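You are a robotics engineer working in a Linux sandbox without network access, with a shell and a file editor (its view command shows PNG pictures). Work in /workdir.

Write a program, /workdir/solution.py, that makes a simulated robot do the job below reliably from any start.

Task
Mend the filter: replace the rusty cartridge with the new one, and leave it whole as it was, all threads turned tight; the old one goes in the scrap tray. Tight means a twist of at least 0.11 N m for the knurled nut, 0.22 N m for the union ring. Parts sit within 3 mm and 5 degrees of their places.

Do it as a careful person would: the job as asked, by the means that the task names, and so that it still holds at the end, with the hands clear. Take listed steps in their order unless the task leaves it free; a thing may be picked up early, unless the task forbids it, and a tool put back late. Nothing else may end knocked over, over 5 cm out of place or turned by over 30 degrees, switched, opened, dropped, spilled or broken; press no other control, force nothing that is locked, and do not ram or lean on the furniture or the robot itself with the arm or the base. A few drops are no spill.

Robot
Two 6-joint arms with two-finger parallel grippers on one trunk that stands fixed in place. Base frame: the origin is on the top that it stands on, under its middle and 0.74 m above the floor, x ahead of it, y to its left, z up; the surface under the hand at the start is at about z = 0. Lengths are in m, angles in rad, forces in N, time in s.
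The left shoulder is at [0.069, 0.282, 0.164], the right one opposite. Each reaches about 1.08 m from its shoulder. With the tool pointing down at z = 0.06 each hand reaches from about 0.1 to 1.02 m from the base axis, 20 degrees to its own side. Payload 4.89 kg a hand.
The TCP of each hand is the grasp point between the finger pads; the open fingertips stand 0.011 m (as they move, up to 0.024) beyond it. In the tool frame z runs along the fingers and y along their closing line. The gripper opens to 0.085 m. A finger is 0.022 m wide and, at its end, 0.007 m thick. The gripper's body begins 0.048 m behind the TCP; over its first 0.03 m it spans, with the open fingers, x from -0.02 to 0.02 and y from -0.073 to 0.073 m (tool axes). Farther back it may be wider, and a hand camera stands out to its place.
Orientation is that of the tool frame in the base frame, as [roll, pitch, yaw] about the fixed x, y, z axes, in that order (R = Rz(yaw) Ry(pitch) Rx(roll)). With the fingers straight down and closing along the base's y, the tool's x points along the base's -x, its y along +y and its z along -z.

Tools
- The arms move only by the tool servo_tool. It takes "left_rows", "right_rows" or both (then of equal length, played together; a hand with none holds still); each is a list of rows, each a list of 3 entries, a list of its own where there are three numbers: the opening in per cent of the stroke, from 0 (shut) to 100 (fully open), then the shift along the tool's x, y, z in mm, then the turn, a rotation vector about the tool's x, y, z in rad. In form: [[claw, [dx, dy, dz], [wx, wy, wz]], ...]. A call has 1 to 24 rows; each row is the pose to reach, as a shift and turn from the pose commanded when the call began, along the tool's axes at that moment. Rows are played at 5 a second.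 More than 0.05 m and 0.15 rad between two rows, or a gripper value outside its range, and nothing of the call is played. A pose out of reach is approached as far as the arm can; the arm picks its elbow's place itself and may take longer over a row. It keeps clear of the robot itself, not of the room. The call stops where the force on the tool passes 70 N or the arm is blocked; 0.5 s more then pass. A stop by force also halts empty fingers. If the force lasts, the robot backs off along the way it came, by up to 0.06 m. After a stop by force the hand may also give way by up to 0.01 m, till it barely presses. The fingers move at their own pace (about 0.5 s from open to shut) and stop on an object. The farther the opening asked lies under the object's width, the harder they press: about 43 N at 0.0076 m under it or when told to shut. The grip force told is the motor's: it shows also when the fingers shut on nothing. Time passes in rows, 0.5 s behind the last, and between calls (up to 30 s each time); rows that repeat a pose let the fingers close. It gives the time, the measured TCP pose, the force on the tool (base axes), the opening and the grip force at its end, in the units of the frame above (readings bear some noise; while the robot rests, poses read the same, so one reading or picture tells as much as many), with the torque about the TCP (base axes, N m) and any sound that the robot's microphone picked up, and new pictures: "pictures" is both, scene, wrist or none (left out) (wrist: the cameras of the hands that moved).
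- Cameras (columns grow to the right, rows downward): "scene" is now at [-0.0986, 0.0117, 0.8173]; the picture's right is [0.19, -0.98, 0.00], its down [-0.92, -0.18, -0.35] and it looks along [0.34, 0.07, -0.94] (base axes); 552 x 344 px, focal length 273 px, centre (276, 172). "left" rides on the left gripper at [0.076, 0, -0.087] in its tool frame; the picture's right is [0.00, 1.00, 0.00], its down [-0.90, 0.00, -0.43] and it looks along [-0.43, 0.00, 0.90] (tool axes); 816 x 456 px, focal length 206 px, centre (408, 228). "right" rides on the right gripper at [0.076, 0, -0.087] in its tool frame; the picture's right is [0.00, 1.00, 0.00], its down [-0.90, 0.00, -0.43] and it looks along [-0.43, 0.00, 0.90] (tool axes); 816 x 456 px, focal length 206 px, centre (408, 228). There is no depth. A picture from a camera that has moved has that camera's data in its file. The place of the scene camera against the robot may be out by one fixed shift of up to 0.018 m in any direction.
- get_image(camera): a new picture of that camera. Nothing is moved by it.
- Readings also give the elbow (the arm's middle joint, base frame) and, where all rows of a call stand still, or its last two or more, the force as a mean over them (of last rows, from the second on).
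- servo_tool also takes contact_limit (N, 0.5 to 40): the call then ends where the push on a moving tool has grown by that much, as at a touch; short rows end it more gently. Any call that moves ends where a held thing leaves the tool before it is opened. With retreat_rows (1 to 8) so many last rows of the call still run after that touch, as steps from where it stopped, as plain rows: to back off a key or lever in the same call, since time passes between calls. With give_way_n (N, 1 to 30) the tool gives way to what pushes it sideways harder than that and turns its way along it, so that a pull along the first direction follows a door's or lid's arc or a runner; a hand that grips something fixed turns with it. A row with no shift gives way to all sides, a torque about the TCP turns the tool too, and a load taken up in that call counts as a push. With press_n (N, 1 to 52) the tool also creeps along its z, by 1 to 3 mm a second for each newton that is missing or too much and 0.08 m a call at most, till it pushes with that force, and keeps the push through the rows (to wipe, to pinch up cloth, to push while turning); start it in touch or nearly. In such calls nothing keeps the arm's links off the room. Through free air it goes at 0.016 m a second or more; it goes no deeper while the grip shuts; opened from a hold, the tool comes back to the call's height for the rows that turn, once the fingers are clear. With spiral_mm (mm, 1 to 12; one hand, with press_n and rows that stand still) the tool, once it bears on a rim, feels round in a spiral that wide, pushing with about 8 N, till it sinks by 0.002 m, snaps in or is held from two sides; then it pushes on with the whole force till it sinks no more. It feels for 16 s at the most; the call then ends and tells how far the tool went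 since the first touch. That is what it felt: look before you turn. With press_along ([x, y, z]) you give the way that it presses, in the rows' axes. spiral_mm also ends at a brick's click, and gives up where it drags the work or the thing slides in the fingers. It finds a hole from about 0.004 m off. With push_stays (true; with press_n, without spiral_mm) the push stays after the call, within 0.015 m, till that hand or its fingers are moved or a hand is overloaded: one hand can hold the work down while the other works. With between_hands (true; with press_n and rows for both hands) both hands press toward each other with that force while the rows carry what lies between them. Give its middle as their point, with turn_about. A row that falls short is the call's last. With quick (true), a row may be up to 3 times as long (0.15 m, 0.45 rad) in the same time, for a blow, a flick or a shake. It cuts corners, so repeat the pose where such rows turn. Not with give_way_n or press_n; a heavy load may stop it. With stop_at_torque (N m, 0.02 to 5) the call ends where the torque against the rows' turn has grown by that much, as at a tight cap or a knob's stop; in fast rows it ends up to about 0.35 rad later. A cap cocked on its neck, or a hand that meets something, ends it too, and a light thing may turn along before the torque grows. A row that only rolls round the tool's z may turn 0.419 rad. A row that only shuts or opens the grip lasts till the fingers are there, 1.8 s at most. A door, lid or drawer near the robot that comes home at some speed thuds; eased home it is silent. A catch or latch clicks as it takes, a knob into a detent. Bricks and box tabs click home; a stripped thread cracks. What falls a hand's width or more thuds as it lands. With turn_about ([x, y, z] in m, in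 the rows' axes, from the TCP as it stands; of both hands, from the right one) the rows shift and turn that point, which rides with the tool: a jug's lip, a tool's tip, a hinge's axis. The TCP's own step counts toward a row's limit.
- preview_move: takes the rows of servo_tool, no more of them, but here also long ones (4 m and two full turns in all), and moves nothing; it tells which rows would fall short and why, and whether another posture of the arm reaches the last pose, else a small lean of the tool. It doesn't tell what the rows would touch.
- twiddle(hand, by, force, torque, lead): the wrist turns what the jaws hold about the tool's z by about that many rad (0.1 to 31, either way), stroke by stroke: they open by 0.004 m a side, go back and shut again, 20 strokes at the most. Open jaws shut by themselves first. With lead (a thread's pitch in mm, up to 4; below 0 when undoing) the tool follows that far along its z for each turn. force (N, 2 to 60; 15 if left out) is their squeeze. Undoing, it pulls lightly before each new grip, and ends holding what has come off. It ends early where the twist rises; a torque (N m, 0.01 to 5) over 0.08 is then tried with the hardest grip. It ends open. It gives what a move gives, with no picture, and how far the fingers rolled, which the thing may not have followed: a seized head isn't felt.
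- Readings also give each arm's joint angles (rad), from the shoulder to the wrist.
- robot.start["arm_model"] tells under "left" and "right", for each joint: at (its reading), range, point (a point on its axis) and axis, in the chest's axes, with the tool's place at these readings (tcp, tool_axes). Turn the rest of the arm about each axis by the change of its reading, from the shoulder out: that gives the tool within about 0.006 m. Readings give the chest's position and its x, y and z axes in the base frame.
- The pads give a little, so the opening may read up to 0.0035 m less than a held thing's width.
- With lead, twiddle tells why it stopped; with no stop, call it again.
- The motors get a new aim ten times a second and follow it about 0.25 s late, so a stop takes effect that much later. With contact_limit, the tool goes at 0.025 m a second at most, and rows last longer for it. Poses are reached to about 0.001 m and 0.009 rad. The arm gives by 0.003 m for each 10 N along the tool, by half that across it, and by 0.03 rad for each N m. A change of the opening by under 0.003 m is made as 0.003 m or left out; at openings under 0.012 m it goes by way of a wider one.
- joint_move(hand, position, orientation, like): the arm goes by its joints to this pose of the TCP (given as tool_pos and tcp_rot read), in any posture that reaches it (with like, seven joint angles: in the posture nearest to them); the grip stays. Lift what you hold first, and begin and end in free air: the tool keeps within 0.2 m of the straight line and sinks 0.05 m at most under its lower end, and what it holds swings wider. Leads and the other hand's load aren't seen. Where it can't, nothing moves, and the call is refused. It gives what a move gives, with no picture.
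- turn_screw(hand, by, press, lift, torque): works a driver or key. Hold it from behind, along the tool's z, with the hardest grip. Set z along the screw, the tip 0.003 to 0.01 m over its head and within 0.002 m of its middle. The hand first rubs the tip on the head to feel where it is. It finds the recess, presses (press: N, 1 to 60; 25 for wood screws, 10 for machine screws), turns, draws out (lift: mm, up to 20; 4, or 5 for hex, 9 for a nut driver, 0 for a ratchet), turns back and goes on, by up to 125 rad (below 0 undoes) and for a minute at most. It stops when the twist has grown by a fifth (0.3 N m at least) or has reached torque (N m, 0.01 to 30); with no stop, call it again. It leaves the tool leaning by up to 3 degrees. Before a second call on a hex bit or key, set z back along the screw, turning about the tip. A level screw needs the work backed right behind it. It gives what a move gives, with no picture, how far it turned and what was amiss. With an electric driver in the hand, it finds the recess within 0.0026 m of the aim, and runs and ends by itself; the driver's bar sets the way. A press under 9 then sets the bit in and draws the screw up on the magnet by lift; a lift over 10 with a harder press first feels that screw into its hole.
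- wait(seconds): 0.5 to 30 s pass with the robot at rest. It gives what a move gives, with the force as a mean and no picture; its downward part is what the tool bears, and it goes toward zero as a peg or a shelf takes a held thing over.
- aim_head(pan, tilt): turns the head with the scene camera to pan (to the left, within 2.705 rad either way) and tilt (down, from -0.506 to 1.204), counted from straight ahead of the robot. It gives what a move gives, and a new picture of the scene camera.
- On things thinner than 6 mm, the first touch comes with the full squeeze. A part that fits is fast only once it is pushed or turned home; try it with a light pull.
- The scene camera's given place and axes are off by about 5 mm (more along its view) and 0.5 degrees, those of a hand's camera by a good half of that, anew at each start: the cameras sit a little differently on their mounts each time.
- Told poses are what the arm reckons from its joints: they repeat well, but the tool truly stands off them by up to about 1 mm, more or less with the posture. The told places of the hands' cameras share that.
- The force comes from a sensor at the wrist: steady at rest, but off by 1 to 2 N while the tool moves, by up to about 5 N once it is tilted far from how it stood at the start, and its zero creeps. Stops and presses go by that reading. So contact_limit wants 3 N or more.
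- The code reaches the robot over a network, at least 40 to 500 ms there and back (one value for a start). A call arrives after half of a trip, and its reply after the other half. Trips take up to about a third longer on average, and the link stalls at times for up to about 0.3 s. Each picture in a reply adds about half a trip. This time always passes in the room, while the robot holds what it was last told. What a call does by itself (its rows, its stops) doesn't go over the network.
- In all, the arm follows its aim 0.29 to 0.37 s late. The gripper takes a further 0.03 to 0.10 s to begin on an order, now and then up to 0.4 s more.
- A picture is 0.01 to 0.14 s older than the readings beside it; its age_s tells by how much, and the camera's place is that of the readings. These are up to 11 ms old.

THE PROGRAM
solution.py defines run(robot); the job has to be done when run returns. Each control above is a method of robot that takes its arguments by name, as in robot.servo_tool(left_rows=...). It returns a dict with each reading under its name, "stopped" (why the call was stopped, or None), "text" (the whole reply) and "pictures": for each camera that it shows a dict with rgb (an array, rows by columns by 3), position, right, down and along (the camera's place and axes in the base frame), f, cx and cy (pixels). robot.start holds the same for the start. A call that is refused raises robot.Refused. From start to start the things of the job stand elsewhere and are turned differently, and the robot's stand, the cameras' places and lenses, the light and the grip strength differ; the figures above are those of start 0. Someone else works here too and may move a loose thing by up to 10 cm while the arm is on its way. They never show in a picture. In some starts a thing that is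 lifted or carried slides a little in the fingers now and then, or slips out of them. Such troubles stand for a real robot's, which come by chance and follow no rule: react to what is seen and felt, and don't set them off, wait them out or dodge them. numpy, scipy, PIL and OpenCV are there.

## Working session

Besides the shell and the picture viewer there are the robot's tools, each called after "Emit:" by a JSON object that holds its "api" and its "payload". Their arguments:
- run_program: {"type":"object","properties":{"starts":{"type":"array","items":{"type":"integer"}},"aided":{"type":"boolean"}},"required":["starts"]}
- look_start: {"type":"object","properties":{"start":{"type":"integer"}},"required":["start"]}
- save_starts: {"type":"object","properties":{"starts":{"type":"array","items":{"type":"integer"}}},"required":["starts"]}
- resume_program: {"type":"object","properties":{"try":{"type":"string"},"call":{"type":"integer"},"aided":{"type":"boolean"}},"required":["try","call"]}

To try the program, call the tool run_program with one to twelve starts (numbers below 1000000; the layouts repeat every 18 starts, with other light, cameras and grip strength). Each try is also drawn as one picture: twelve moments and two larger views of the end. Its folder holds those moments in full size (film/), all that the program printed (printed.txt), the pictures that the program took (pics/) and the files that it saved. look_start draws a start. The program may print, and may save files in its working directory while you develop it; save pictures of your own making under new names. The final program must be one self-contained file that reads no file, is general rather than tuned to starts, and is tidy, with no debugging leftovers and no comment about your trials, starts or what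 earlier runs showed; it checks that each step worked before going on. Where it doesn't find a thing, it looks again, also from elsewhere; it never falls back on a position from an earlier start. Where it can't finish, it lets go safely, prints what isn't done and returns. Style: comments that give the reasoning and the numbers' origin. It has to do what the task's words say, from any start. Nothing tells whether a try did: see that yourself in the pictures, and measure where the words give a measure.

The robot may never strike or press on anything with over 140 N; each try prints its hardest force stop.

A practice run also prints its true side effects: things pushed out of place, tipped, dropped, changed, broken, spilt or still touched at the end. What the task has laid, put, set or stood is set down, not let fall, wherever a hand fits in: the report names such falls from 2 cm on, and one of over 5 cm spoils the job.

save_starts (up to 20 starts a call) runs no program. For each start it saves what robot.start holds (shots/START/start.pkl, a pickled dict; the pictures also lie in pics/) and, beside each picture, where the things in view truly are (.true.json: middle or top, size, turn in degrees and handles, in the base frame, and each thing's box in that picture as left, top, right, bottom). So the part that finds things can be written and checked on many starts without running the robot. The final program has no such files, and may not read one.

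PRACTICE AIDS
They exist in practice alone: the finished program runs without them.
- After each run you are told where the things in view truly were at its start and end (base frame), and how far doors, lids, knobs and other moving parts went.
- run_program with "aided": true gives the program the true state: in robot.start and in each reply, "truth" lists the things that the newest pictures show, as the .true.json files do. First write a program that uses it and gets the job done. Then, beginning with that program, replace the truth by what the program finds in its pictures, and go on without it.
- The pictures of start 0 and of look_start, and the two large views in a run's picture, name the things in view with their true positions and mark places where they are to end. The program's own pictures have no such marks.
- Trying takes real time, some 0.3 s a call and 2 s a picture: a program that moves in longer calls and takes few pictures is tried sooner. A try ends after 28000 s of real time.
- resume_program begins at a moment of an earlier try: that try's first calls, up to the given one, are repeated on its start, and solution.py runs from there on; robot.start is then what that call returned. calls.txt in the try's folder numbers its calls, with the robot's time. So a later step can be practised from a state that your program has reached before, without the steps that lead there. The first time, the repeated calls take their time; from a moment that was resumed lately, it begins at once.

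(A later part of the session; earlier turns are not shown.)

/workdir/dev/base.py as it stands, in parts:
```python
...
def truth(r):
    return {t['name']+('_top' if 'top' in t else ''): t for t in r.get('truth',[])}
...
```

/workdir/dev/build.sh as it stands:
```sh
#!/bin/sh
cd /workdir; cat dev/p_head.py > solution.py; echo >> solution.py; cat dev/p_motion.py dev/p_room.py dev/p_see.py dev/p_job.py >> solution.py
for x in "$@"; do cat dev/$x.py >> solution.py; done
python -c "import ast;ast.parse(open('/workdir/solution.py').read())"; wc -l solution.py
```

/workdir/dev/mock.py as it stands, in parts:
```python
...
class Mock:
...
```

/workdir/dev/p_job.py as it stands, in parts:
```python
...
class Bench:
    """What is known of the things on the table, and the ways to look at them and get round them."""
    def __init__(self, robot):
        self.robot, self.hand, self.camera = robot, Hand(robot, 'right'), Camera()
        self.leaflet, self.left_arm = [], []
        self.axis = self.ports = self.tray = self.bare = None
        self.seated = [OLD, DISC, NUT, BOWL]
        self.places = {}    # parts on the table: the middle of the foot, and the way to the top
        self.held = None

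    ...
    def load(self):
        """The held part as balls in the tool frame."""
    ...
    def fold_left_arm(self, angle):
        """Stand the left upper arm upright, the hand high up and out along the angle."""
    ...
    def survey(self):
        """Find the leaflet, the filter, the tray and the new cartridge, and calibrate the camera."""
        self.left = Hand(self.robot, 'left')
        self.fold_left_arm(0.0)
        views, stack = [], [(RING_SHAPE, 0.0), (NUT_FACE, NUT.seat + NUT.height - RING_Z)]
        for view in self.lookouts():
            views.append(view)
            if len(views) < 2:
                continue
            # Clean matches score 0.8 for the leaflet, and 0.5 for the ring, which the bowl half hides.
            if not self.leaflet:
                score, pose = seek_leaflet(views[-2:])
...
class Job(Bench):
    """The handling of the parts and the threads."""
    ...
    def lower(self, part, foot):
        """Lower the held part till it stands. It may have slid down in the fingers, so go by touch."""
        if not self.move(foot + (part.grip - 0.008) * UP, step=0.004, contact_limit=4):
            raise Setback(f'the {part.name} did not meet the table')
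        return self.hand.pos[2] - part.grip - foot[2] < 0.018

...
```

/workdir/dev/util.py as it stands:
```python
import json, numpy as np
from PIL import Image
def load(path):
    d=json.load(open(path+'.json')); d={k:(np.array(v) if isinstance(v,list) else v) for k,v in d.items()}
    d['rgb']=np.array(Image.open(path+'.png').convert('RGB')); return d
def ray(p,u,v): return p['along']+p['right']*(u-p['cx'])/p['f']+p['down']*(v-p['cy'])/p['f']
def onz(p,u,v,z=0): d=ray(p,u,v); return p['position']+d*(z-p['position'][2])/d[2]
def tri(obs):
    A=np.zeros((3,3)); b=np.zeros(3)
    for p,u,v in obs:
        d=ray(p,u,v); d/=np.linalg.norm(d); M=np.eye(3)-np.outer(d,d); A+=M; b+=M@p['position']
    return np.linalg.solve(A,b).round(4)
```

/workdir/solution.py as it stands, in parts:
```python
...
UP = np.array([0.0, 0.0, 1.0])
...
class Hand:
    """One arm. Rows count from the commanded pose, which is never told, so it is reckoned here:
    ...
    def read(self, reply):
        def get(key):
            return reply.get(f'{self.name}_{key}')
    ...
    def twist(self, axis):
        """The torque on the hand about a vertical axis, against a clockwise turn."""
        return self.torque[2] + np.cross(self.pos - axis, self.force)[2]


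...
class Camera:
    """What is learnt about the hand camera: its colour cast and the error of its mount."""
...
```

```bash
cd /workdir && cat > dev/shim.py <<'E'


# ======================= DEV SHIM (not in the final program) =======================
import pickle as _pk, traceback as _tb, time as _time, functools as _ft
np.set_printoptions(precision=4, suppress=True, linewidth=200)
_LOG = open('log.txt', 'w')
_ST = {'n': 0, 'depth': 0, 't': 0.0, 'truth': {}, 'pic': 0}
_NAMES = {'bowl': 'union ring', 'knurled nut': 'knurled nut', 'end disc': 'end disc', 'rusty cartridge': 'rusty cartridge', 'new cartridge': 'new cartridge'}
def _log(*a):
    print('  ' * _ST['depth'] + ' '.join(str(x) for x in a), file=_LOG, flush=True)
def _f(v, k=1000, d=1):
    return '[' + ' '.join(f'{k * x:.{d}f}' for x in v) + ']'
def _short(a):
    if isinstance(a, (Part, Thread)): return a.name
    if isinstance(a, View): return f'view{getattr(a, "no", "")}'
    if isinstance(a, np.ndarray): return _f(a.ravel()[:4])
    if isinstance(a, (float, np.floating)): return f'{a:.4f}'
    if isinstance(a, Shape): return a.colour
    if isinstance(a, (list, tuple)): return '(' + ','.join(_short(x) for x in a[:6]) + ')'
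    if callable(a): return 'f'
    return str(a)[:40]
class _Logged:
    def __init__(self, robot):
        self._r, self.start, self.Refused = robot, robot.start, robot.Refused
        self._rec = open('replies.pkl', 'wb')
        self._save(robot.start)
    def _save(self, r):
        for t in r.get('truth') or []: _ST['truth'][t['name']] = dict(t, at=_ST['n'])
        _pk.dump({k: ({c: {a: b for a, b in p.items() if a != 'rgb'} for c, p in v.items()} if k == 'pictures' and v else v) for k, v in r.items()}, self._rec)
        self._rec.flush()
    def __getattr__(self, name):
        fn = getattr(self._r, name)
        def call(**k):
            try:
                r = fn(**k)
            except self.Refused as e:
                _log('REFUSED', name, e, k); raise
            _ST['n'] += 1
            self._save(r)
            if name == 'get_image':
                _ST['pic'] += 1
                _log(f'#{_ST["n"]} picture {_ST["pic"]}')
                return r
            h = 'left' if 'left_rows' in k else 'right'
            rows = k.get(h + '_rows') or []
            opts = {a: (round(b, 3) if isinstance(b, float) else b) for a, b in k.items() if not a.endswith('_rows')}
            R = Rotation.from_euler('xyz', r[h + '_tcp_rot']).as_matrix()
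            sound = [l for l in r['text'].split('\n') if 'sound' in l.lower() or 'heard' in l.lower()]
            _log(f'#{_ST["n"]} t{r["time"]:.1f} {h[0]}{len(rows)} {opts or ""} p{_f(r[h + "_tool_pos"])} yaw{np.arctan2(-R[0, 1], R[1, 1]):.3f} tilt{np.arccos(min(1, -R[2, 2])):.3f} w{1000 * r[h + "_grip_width"]:.1f}/{r[h + "_grip_force"]:.0f}',
                 f'F{_f(r.get(h + "_mean force") or r[h + "_contact_force"], 1)} Tz{r[h + "_ft_torque"][2]:.3f}', r['stopped'] or '', *sound)
            _ST['t'] = r['time']
            return r
        return call
def _trace(cls, name, after=None, quiet=False):
    fn = getattr(cls, name) if cls else globals()[name]
    @_ft.wraps(fn)
    def wrapped(*a, **k):
        text = f'{name}(' + ', '.join([_short(x) for x in a[1 if cls else 0:]] + [f'{p}={_short(q)}' for p, q in k.items()]) + ')'
        if not quiet: _log(text)
        _ST['depth'] += not quiet; c = _time.process_time()
        try:
            out = fn(*a, **k)
        except (Setback, Stuck) as e:
            if not getattr(e, 'told', False): _log('!!', type(e).__name__, e); e.told = True
            raise
        finally:
            _ST['depth'] -= not quiet
        c = _time.process_time() - c
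        if out is not None or quiet: _log((text if quiet else f'{name}') + ' ->', _short(out), f'cpu{c:.1f}' if c > 0.5 and quiet else '')
        if after: after(out, *a, **k)
        return out
    setattr(cls, name, wrapped) if cls else globals().__setitem__(name, wrapped)
def _after_locate(out, job, part, *a, **k):
    t = _ST['truth'].get(_NAMES[part.name])
    if out:
        foot, way = job.places[part]
        c = foot + way * part.shape.height / 2
        _log('  =', part.name, _f(c), '' if way is UP else f'LYING {_f(way, 1, 2)}', f'err {_f(c - t["centre"])} (truth#{t["at"]} tilt {t["tilt"]})' if t else '')
def _after_axis(out, job, *a, **k):
    t = _ST['truth'].get('rusty cartridge')
    _log('  = axis', _f(job.axis), 'mount', _f(job.camera.mount), f'err {_f(job.axis[:2] - t["centre"][:2])}' if t else '')
def _after_tray(out, job, *a, **k):
    t = _ST['truth'].get('scrap tray')
    if out: _log('  = tray', _f(job.tray[:2]), f'{np.degrees(job.tray[2]):.0f}', f'err {_f(job.tray[:2] - t["top"][:2])} yaw {t["yaw"]}' if t else '')
_look = Bench.look
def _look2(self):
    v = _look(self); v.no = _ST['pic']; return v
Bench.look = _look2
for _n in ('travel', 'fold_left_arm', 'survey', 'find'): _trace(Bench, _n)
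for _n in ('free_spot', 'on_filter', 'see_ports'): _trace(Bench, _n, quiet=True)
_trace(Bench, 'centre_on_filter', _after_axis); _trace(Bench, 'locate', _after_locate, True); _trace(Bench, 'see_tray', _after_tray, True)
for _n in ('fetch', 'stand_up', 'lower', 'leave_standing', 'set_aside', 'scrap', 'lift_off', 'slide', 'put_on', 'approach', 'withdraw', 'is_fast',
           'undo', 'torque_up', 'do_up', 'remove', 'install', 'see_scrap', 'finish', 'recover', 'let_go'):
    if hasattr(Job, _n): _trace(Job, _n)
for _n in ('seek_leaflet', 'seek_tray'): _trace(None, _n, quiet=True)
_seek = seek
def seek(*a, **k):
    out = _seek(*a, **k)
    if out[0] > 0.2 and a[3][2] > 0.5: _log('  seek', a[1][0][0].colour, f'{out[0]:.2f}', _f(out[1]))
    return out
_stroke = Job.stroke
def _stroke2(self, thread, *a, **k):
    out = _stroke(self, thread, *a, **k)
    if not k.get('gap'): _log(f'    undone {self.undone[thread.name]:.2f} twist {self.hand.twist(self.axis) - (self.rest[1] if self.rest else 0):.3f}')
    return out
Job.stroke = _stroke2
_run, _print = run, print
def run(robot):
    def quiet_print(*a, **k):
        if k: return _print(*a, **k)
        _log('>>', *a)
        if not str(a[0]).startswith('Done'): _print(f'#{_ST["n"]}', *a)
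    globals()['print'] = quiet_print
    try:
        _run(_Logged(robot))
    except Exception:
        _log(_tb.format_exc()); _print(_tb.format_exc()[-700:])
    _print(f'end #{_ST["n"]} t={_ST["t"]:.0f}')
E
python - <<'E'
import re
p='/workdir/dev/p_job.py'; s=open(p).read()
s=s.replace("""        self.robot, self.hand, self.camera = robot, Hand(robot, 'right'), Camera()
""","""        self.robot, self.camera = robot, Camera()
        self.hand, self.left = Hand(robot, 'right'), Hand(robot, 'left')
""")
s=s.replace("""        self.left = Hand(self.robot, 'left')
        self.fold_left_arm(0.0)""","""        self.fold_left_arm(0.0)""")
open(p,'w').write(s)
E
dev/build.sh shim
cat > dev/replay_survey.py <<'E'
# kinematic mock that serves stored pictures, to catch exceptions in the survey
import sys,os,pickle,copy,glob,json,numpy as np
sys.path[:0]=['/workdir','/workdir/dev']; os.chdir('/tmp')
from util import load
import solution as S
from mock import Mock
st=int(sys.argv[1]); m=Mock(st%18)
fs=sorted(glob.glob(f'/workdir/runs/010_start{st}/pics/*right.png'))[1:]
pics=[load(f[:-4]) for f in fs]
m.start['truth']=list(json.load(open(f'/workdir/runs/010_start{st}/truth.json')).values()); m.r['truth']=None
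def gi(camera):
    R=S.Rotation.from_euler('xyz',m.r['right_tcp_rot']).as_matrix(); eye=m.r['right_tool_pos']+R@[.076,0,-.087]
    p=min(pics,key=lambda p:np.linalg.norm(p['position']-eye))
    return {'pictures':{'right':p},'text':'','stopped':None}
m.get_image=gi; m.r['stopped']=None
S.run(m)
E
python dev/replay_survey.py 18; head -70 /tmp/log.txt | cut -c1-200
```

```text
1321 solution.py
#21 Setback: the fingers did not close on the union ring.
#34 Setback: the fingers did not close on the union ring.
#47 Setback: the fingers did not close on the union ring.
#60 Setback: the fingers did not close on the union ring.
#73 Setback: the fingers did not close on the union ring.
#86 Setback: the fingers did not close on the union ring.
#86 Giving up: too many setbacks. Not done: take off the bowl; take off the knurled nut; take off the end disc; take off the rusty cartridge; fit the new cartridge; fit the end disc; fit the knurled nut; fit the bowl; see that the rusty cartridge is in the tray.
end #90 t=125
survey()
  fold_left_arm(0.0000)
    #1 t2.2 l7  p[420.0 286.7 660.0] yaw-0.000 tilt0.000 w85.0/0 F[0.0 0.0 0.0] Tz0.000 
  travel([240.0 -80.0 340.0], 0.0000, least_z=0.3400)
    #2 t4.6 r8 {'quick': True} p[240.0 -80.0 340.0] yaw-0.000 tilt0.000 w85.0/0 F[0.0 0.0 0.0] Tz0.000 
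  #3 picture 1
  travel([240.0 140.0 340.0], 0.0000, least_z=0.3400)
    #4 t6.6 r6 {'quick': True} p[240.0 140.0 340.0] yaw-0.000 tilt0.000 w85.0/0 F[0.0 0.0 0.0] Tz0.000 
  #5 picture 2
  seek_leaflet((view1,view2)) -> (0.8880,[341.6 162.0 3207.0]) 
    seek blue 0.63 [188.0 154.0 65.0]
  see_ports((view1,view2), [188.0 154.0 65.0]) -> -1.5403 
  seek_tray((view1)) -> (1.0000,[209.1 -175.0 1570.8]) 
  see_tray(view1) -> True 
    = tray [209.1 -175.0] 90 err [-0.9 5.0] yaw -90.0
    seek white 1.00 [227.0 -20.0 37.5]
  locate(new cartridge, view1) -> True 
    = new cartridge [226.1 -20.7 37.5]  err [-0.9 4.3 -0.5] (truth#0 tilt 0)
  fold_left_arm(1.2000)
    #6 t9.8 l12  p[314.7 707.2 660.0] yaw1.200 tilt0.000 w85.0/0 F[0.0 0.0 0.0] Tz0.000 
  centre_on_filter(((blue,0.0000),(warm,0.1020)), 0.0650, (0.2150,0.2150), 0.0120)
    travel([188.0 154.0 215.0], -1.2335, 0.0600)
      #7 t11.6 r5 {'quick': True} p[188.0 154.0 215.0] yaw-1.233 tilt0.000 w60.0/0 F[0.0 0.0 0.0] Tz0.000 
    #8 picture 3
    travel([188.0 154.0 215.0], 0.3373, 0.0600)
      #9 t13.6 r6 {'quick': True} p[188.0 154.0 215.0] yaw0.337 tilt0.000 w60.0/0 F[0.0 0.0 0.0] Tz0.000 
    #10 picture 4
    travel([188.0 154.0 215.0], 1.9081, 0.0600)
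      #11 t15.6 r6 {'quick': True} p[188.0 154.0 215.0] yaw1.908 tilt0.000 w60.0/0 F[0.0 0.0 0.0] Tz0.000 
    #12 picture 5
    travel([188.0 154.0 215.0], 3.4789, 0.0600)
      #13 t17.6 r6 {'quick': True} p[188.0 154.0 215.0] yaw-2.804 tilt0.000 w60.0/0 F[0.0 0.0 0.0] Tz0.000 
    #14 picture 6
      seek blue 0.38 [192.0 148.0 65.0]
    = axis [190.8 149.8 0.0] mount [-2.7 -0.0 0.7 -3.6 -3.0 -0.9] err [0.8 -0.2]
>> Done: find the things on the table.
remove(bowl)
  undo(union ring)
    approach(union ring, 1.4317)
      travel([186.7 120.5 254.1], 1.4317, 0.0850)
        #15 t19.8 r7 {'quick': True} p[186.7 120.5 254.1] yaw1.432 tilt0.000 w85.0/0 F[0.0 0.0 0.0] Tz0.000 
      #16 t22.0 r7  p[186.7 120.5 254.1] yaw1.432 tilt0.873 w85.0/0 F[0.0 0.0 0.0] Tz0.000 
      #17 t24.0 r6 {'contact_limit': 8} p[186.7 120.5 134.1] yaw1.432 tilt0.873 w85.0/0 F[0.0 0.0 0.0] Tz0.000 
      #18 t25.6 r4 {'contact_limit': 8} p[189.5 140.3 71.1] yaw1.432 tilt0.873 w85.0/0 F[0.0 0.0 0.0] Tz0.000 
    #19 t26.8 r2  p[189.5 140.3 71.1] yaw1.432 tilt0.873 w72.7/0 F[0.0 0.0 0.0] Tz0.000 
    #20 t28.0 r2  p[189.5 140.3 71.1] yaw1.432 tilt0.873 w72.7/0 F[0.0 0.0 0.0] Tz0.000 
    #21 t29.2 r2  p[189.5 140.3 71.1] yaw1.432 tilt0.873 w48.7/0 F[0.0 0.0 0.0] Tz0.000 
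    !! Setback the fingers did not close on the union ring
>> Setback: the fingers did not close on the union ring.
recover()
  withdraw()
    #22 t30.4 r2  p[189.5 140.3 71.1] yaw1.432 tilt0.873 w85.0/0 F[0.0 0.0 0.0] Tz0.000 
    #23 t31.8 r3  p[186.7 120.5 134.1] yaw1.432 tilt0.873 w85.0/0 F[0.0 0.0 0.0] Tz0.000 
    #24 t33.4 r4  p[186.7 120.5 250.0] yaw1.432 tilt0.873 w85.0/0 F[0.0 0.0 0.0] Tz0.000 
    #25 t35.6 r7  p[186.7 120.5 250.0] yaw1.432 tilt0.000 w85.0/0 F[0.0 0.0 0.0] Tz0.000 
  find((new cartridge))
    travel([190.8 149.8 240.0], 1.5708, 0.0600, least_z=0.2400)
      #26 t36.6 r1 {'quick': True} p[190.8 149.8 240.0] yaw1.571 tilt0.000 w60.0/0 F[0.0 0.0 0.0] Tz0.000 
    #27 picture 7
      seek white 0.93 [229.0 -26.0 37.5]
    locate(new cartridge, view7) -> True 
      = new cartridge [228.8 -25.3 37.5]  err [1.8 -0.3 -0.5] (truth#0 tilt 0)
remove(bowl)
  undo(union ring)
    approach(union ring, 1.3151)
      travel([183.3 121.1 254.1], 1.3151, 0.0850)
        #28 t37.6 r1 {'quick': True} p[183.3 121.1 254.1] yaw1.315 tilt0.000 w85.0/0 F[0.0 0.0 0.0] Tz0.000 
      #29 t39.8 r7  p[183.3 121.1 254.1] yaw1.315 tilt0.873 w85.0/0 F[0.0 0.0 0.0] Tz0.000 
      #30 t41.8 r6 {'contact_limit': 8} p[183.3 121.1 134.1] yaw1.315 tilt0.873 w85.0/0 F[0.0 0.0 0.0] Tz0.000 
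      #31 t43.4 r4 {'contact_limit': 8} p[188.4 140.5 71.1] yaw1.315 tilt0.873 w85.0/0 F[0.0 0.0 0.0] Tz0.000 
```

Emit:
{"api": "run_program", "payload": {"starts": [0,7,16], "aided": true}}

```text
start 0: the program ran to its end; ended at 364 s after 166 calls; force stops 0; side effects: sf spent is still touched; picture: runs/014_start0/film.png
truly, at the start (base frame, m): new cartridge middle [0.227, -0.025, 0.038], turned -11.0 degrees; end disc middle [0.19, 0.15, 0.15], turned -90.0 degrees; filter bowl middle [0.19, 0.15, 0.122], turned -90.0 degrees; knurled nut middle [0.19, 0.15, 0.161], turned -90.0 degrees; union ring middle [0.19, 0.15, 0.065], turned -90.0 degrees; rusty cartridge middle [0.19, 0.15, 0.109], turned -90.0 degrees; scrap tray top [0.21, -0.18, 0.004], turned -90.0 degrees; leaflet middle [0.436, 0.163, 0.133], turned -87.0 degrees
truly, at the end (base frame, m): new cartridge middle [0.227, -0.025, 0.038], turned -11.0 degrees; end disc middle [0.09, 0.14, 0.005], turned -124.0 degrees; filter bowl middle [0.39, -0.18, 0.056], turned -83.0 degrees; knurled nut middle [0.15, 0.02, 0.006], turned -15.0 degrees; union ring middle [0.389, -0.18, 0.009], turned -50.0 degrees; rusty cartridge middle [0.213, -0.178, 0.086], turned -81.0 degrees; scrap tray top [0.21, -0.18, 0.004], turned -90.0 degrees; scrap tray middle [0.21, -0.18, 0.013], turned -90.0 degrees; leaflet middle [0.436, 0.163, 0.133], turned -87.0 degrees
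ped
    out = fn(*a, **k)
  File "solution.py", line 913, in scrap
    if over_tray(foot):
       ~~~~~~~~~^^^^^^
  File "solution.py", line 900, in over_tray
    if not self.see_tray(self.look(), near=True):
           ~~~~~~~~~~~~~^^^^^^^^^^^^^^^^^^^^^^^^
  File "solution.py", line 1273, in wrapped
    if after: after(out, *a, **k)
              ~~~~~^^^^^^^^^^^^^^
  File "solution.py", line 1287, in _after_tray
    if out: _log('  = tray', _f(job.tray[:2]), f'{np.degrees(job.tray[2]):.0f}', f'err {_f(job.tray[:2] - t["top"][:2])} yaw {t["yaw"]}' if t else '')
                                                                                                          ~^^^^^^^
KeyError: 'top'

end #166 t=363

start 7: the program ran to its end; ended at 7 s after 5 calls; force stops 0; side effects: none; picture: runs/014_start7/film.png
truly, at the start (base frame, m): new cartridge middle [0.121, 0.226, 0.038], turned -33.0 degrees; end disc middle [0.09, 0.15, 0.15], turned -90.0 degrees; filter bowl middle [0.09, 0.15, 0.122], turned -90.0 degrees; knurled nut middle [0.09, 0.15, 0.161], turned -90.0 degrees; union ring middle [0.09, 0.15, 0.065], turned -90.0 degrees; rusty cartridge middle [0.09, 0.15, 0.109], turned -90.0 degrees; scrap tray top [0.153, -0.035, 0.004], turned -167.0 degrees; leaflet middle [0.397, 0.116, 0.133], turned -90.0 degrees
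truly, at the end (base frame, m): new cartridge middle [0.121, 0.226, 0.038], turned -33.0 degrees; end disc middle [0.09, 0.15, 0.15], turned -90.0 degrees; filter bowl middle [0.09, 0.15, 0.122], turned -90.0 degrees; knurled nut middle [0.09, 0.15, 0.161], turned -90.0 degrees; union ring middle [0.09, 0.15, 0.065], turned -90.0 degrees; rusty cartridge middle [0.09, 0.15, 0.109], turned -90.0 degrees; scrap tray top [0.153, -0.035, 0.004], turned -167.0 degrees; leaflet middle [0.397, 0.116, 0.133], turned -90.0 degrees; scrap tray middle [0.153, -0.035, 0.013], turned -167.0 degrees
mpt(*step)
    ~~~~~~~~~~~^^^^^^^
  File "solution.py", line 1169, in attempt
    return step(*parts)
  File "solution.py", line 1265, in wrapped
    out = fn(*a, **k)
  File "solution.py", line 692, in survey
    self.see_tray(seen)
    ~~~~~~~~~~~~~^^^^^^
  File "solution.py", line 1273, in wrapped
    if after: after(out, *a, **k)
              ~~~~~^^^^^^^^^^^^^^
  File "solution.py", line 1287, in _after_tray
    if out: _log('  = tray', _f(job.tray[:2]), f'{np.degrees(job.tray[2]):.0f}', f'err {_f(job.tray[:2] - t["top"][:2])} yaw {t["yaw"]}' if t else '')
                                                                                                          ~^^^^^^^
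KeyError: 'top'

end #5 t=7

start 16: the program ran to its end; ended at 8 s after 5 calls; force stops 0; side effects: none; picture: runs/014_start16/film.png
truly, at the start (base frame, m): new cartridge middle [0.077, 0.067, 0.038], turned 69.0 degrees; end disc middle [0.14, 0.15, 0.15], turned -90.0 degrees; filter bowl middle [0.14, 0.15, 0.122], turned -90.0 degrees; knurled nut middle [0.14, 0.15, 0.161], turned -90.0 degrees; union ring middle [0.14, 0.15, 0.065], turned -90.0 degrees; rusty cartridge middle [0.14, 0.15, 0.109], turned -90.0 degrees; scrap tray top [0.13, -0.077, 0.004], turned 83.0 degrees; leaflet middle [0.394, 0.267, 0.133], turned -69.0 degrees; scrap tray middle [0.13, -0.077, 0.013], turned 83.0 degrees
truly, at the end (base frame, m): new cartridge middle [0.077, 0.067, 0.038], turned 69.0 degrees; end disc middle [0.14, 0.15, 0.15], turned -90.0 degrees; filter bowl middle [0.14, 0.15, 0.122], turned -90.0 degrees; knurled nut middle [0.14, 0.15, 0.161], turned -90.0 degrees; union ring middle [0.14, 0.15, 0.065], turned -90.0 degrees; rusty cartridge middle [0.14, 0.15, 0.109], turned -90.0 degrees; scrap tray top [0.13, -0.077, 0.004], turned 83.0 degrees; leaflet middle [0.394, 0.267, 0.133], turned -69.0 degrees; scrap tray middle [0.13, -0.077, 0.013], turned 83.0 degrees
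mpt(*step)
    ~~~~~~~~~~~^^^^^^^
  File "solution.py", line 1169, in attempt
    return step(*parts)
  File "solution.py", line 1265, in wrapped
    out = fn(*a, **k)
  File "solution.py", line 692, in survey
    self.see_tray(seen)
    ~~~~~~~~~~~~~^^^^^^
  File "solution.py", line 1273, in wrapped
    if after: after(out, *a, **k)
              ~~~~~^^^^^^^^^^^^^^
  File "solution.py", line 1287, in _after_tray
    if out: _log('  = tray', _f(job.tray[:2]), f'{np.degrees(job.tray[2]):.0f}', f'err {_f(job.tray[:2] - t["top"][:2])} yaw {t["yaw"]}' if t else '')
                                                                                                          ~^^^^^^^
KeyError: 'top'

end #5 t=8
```

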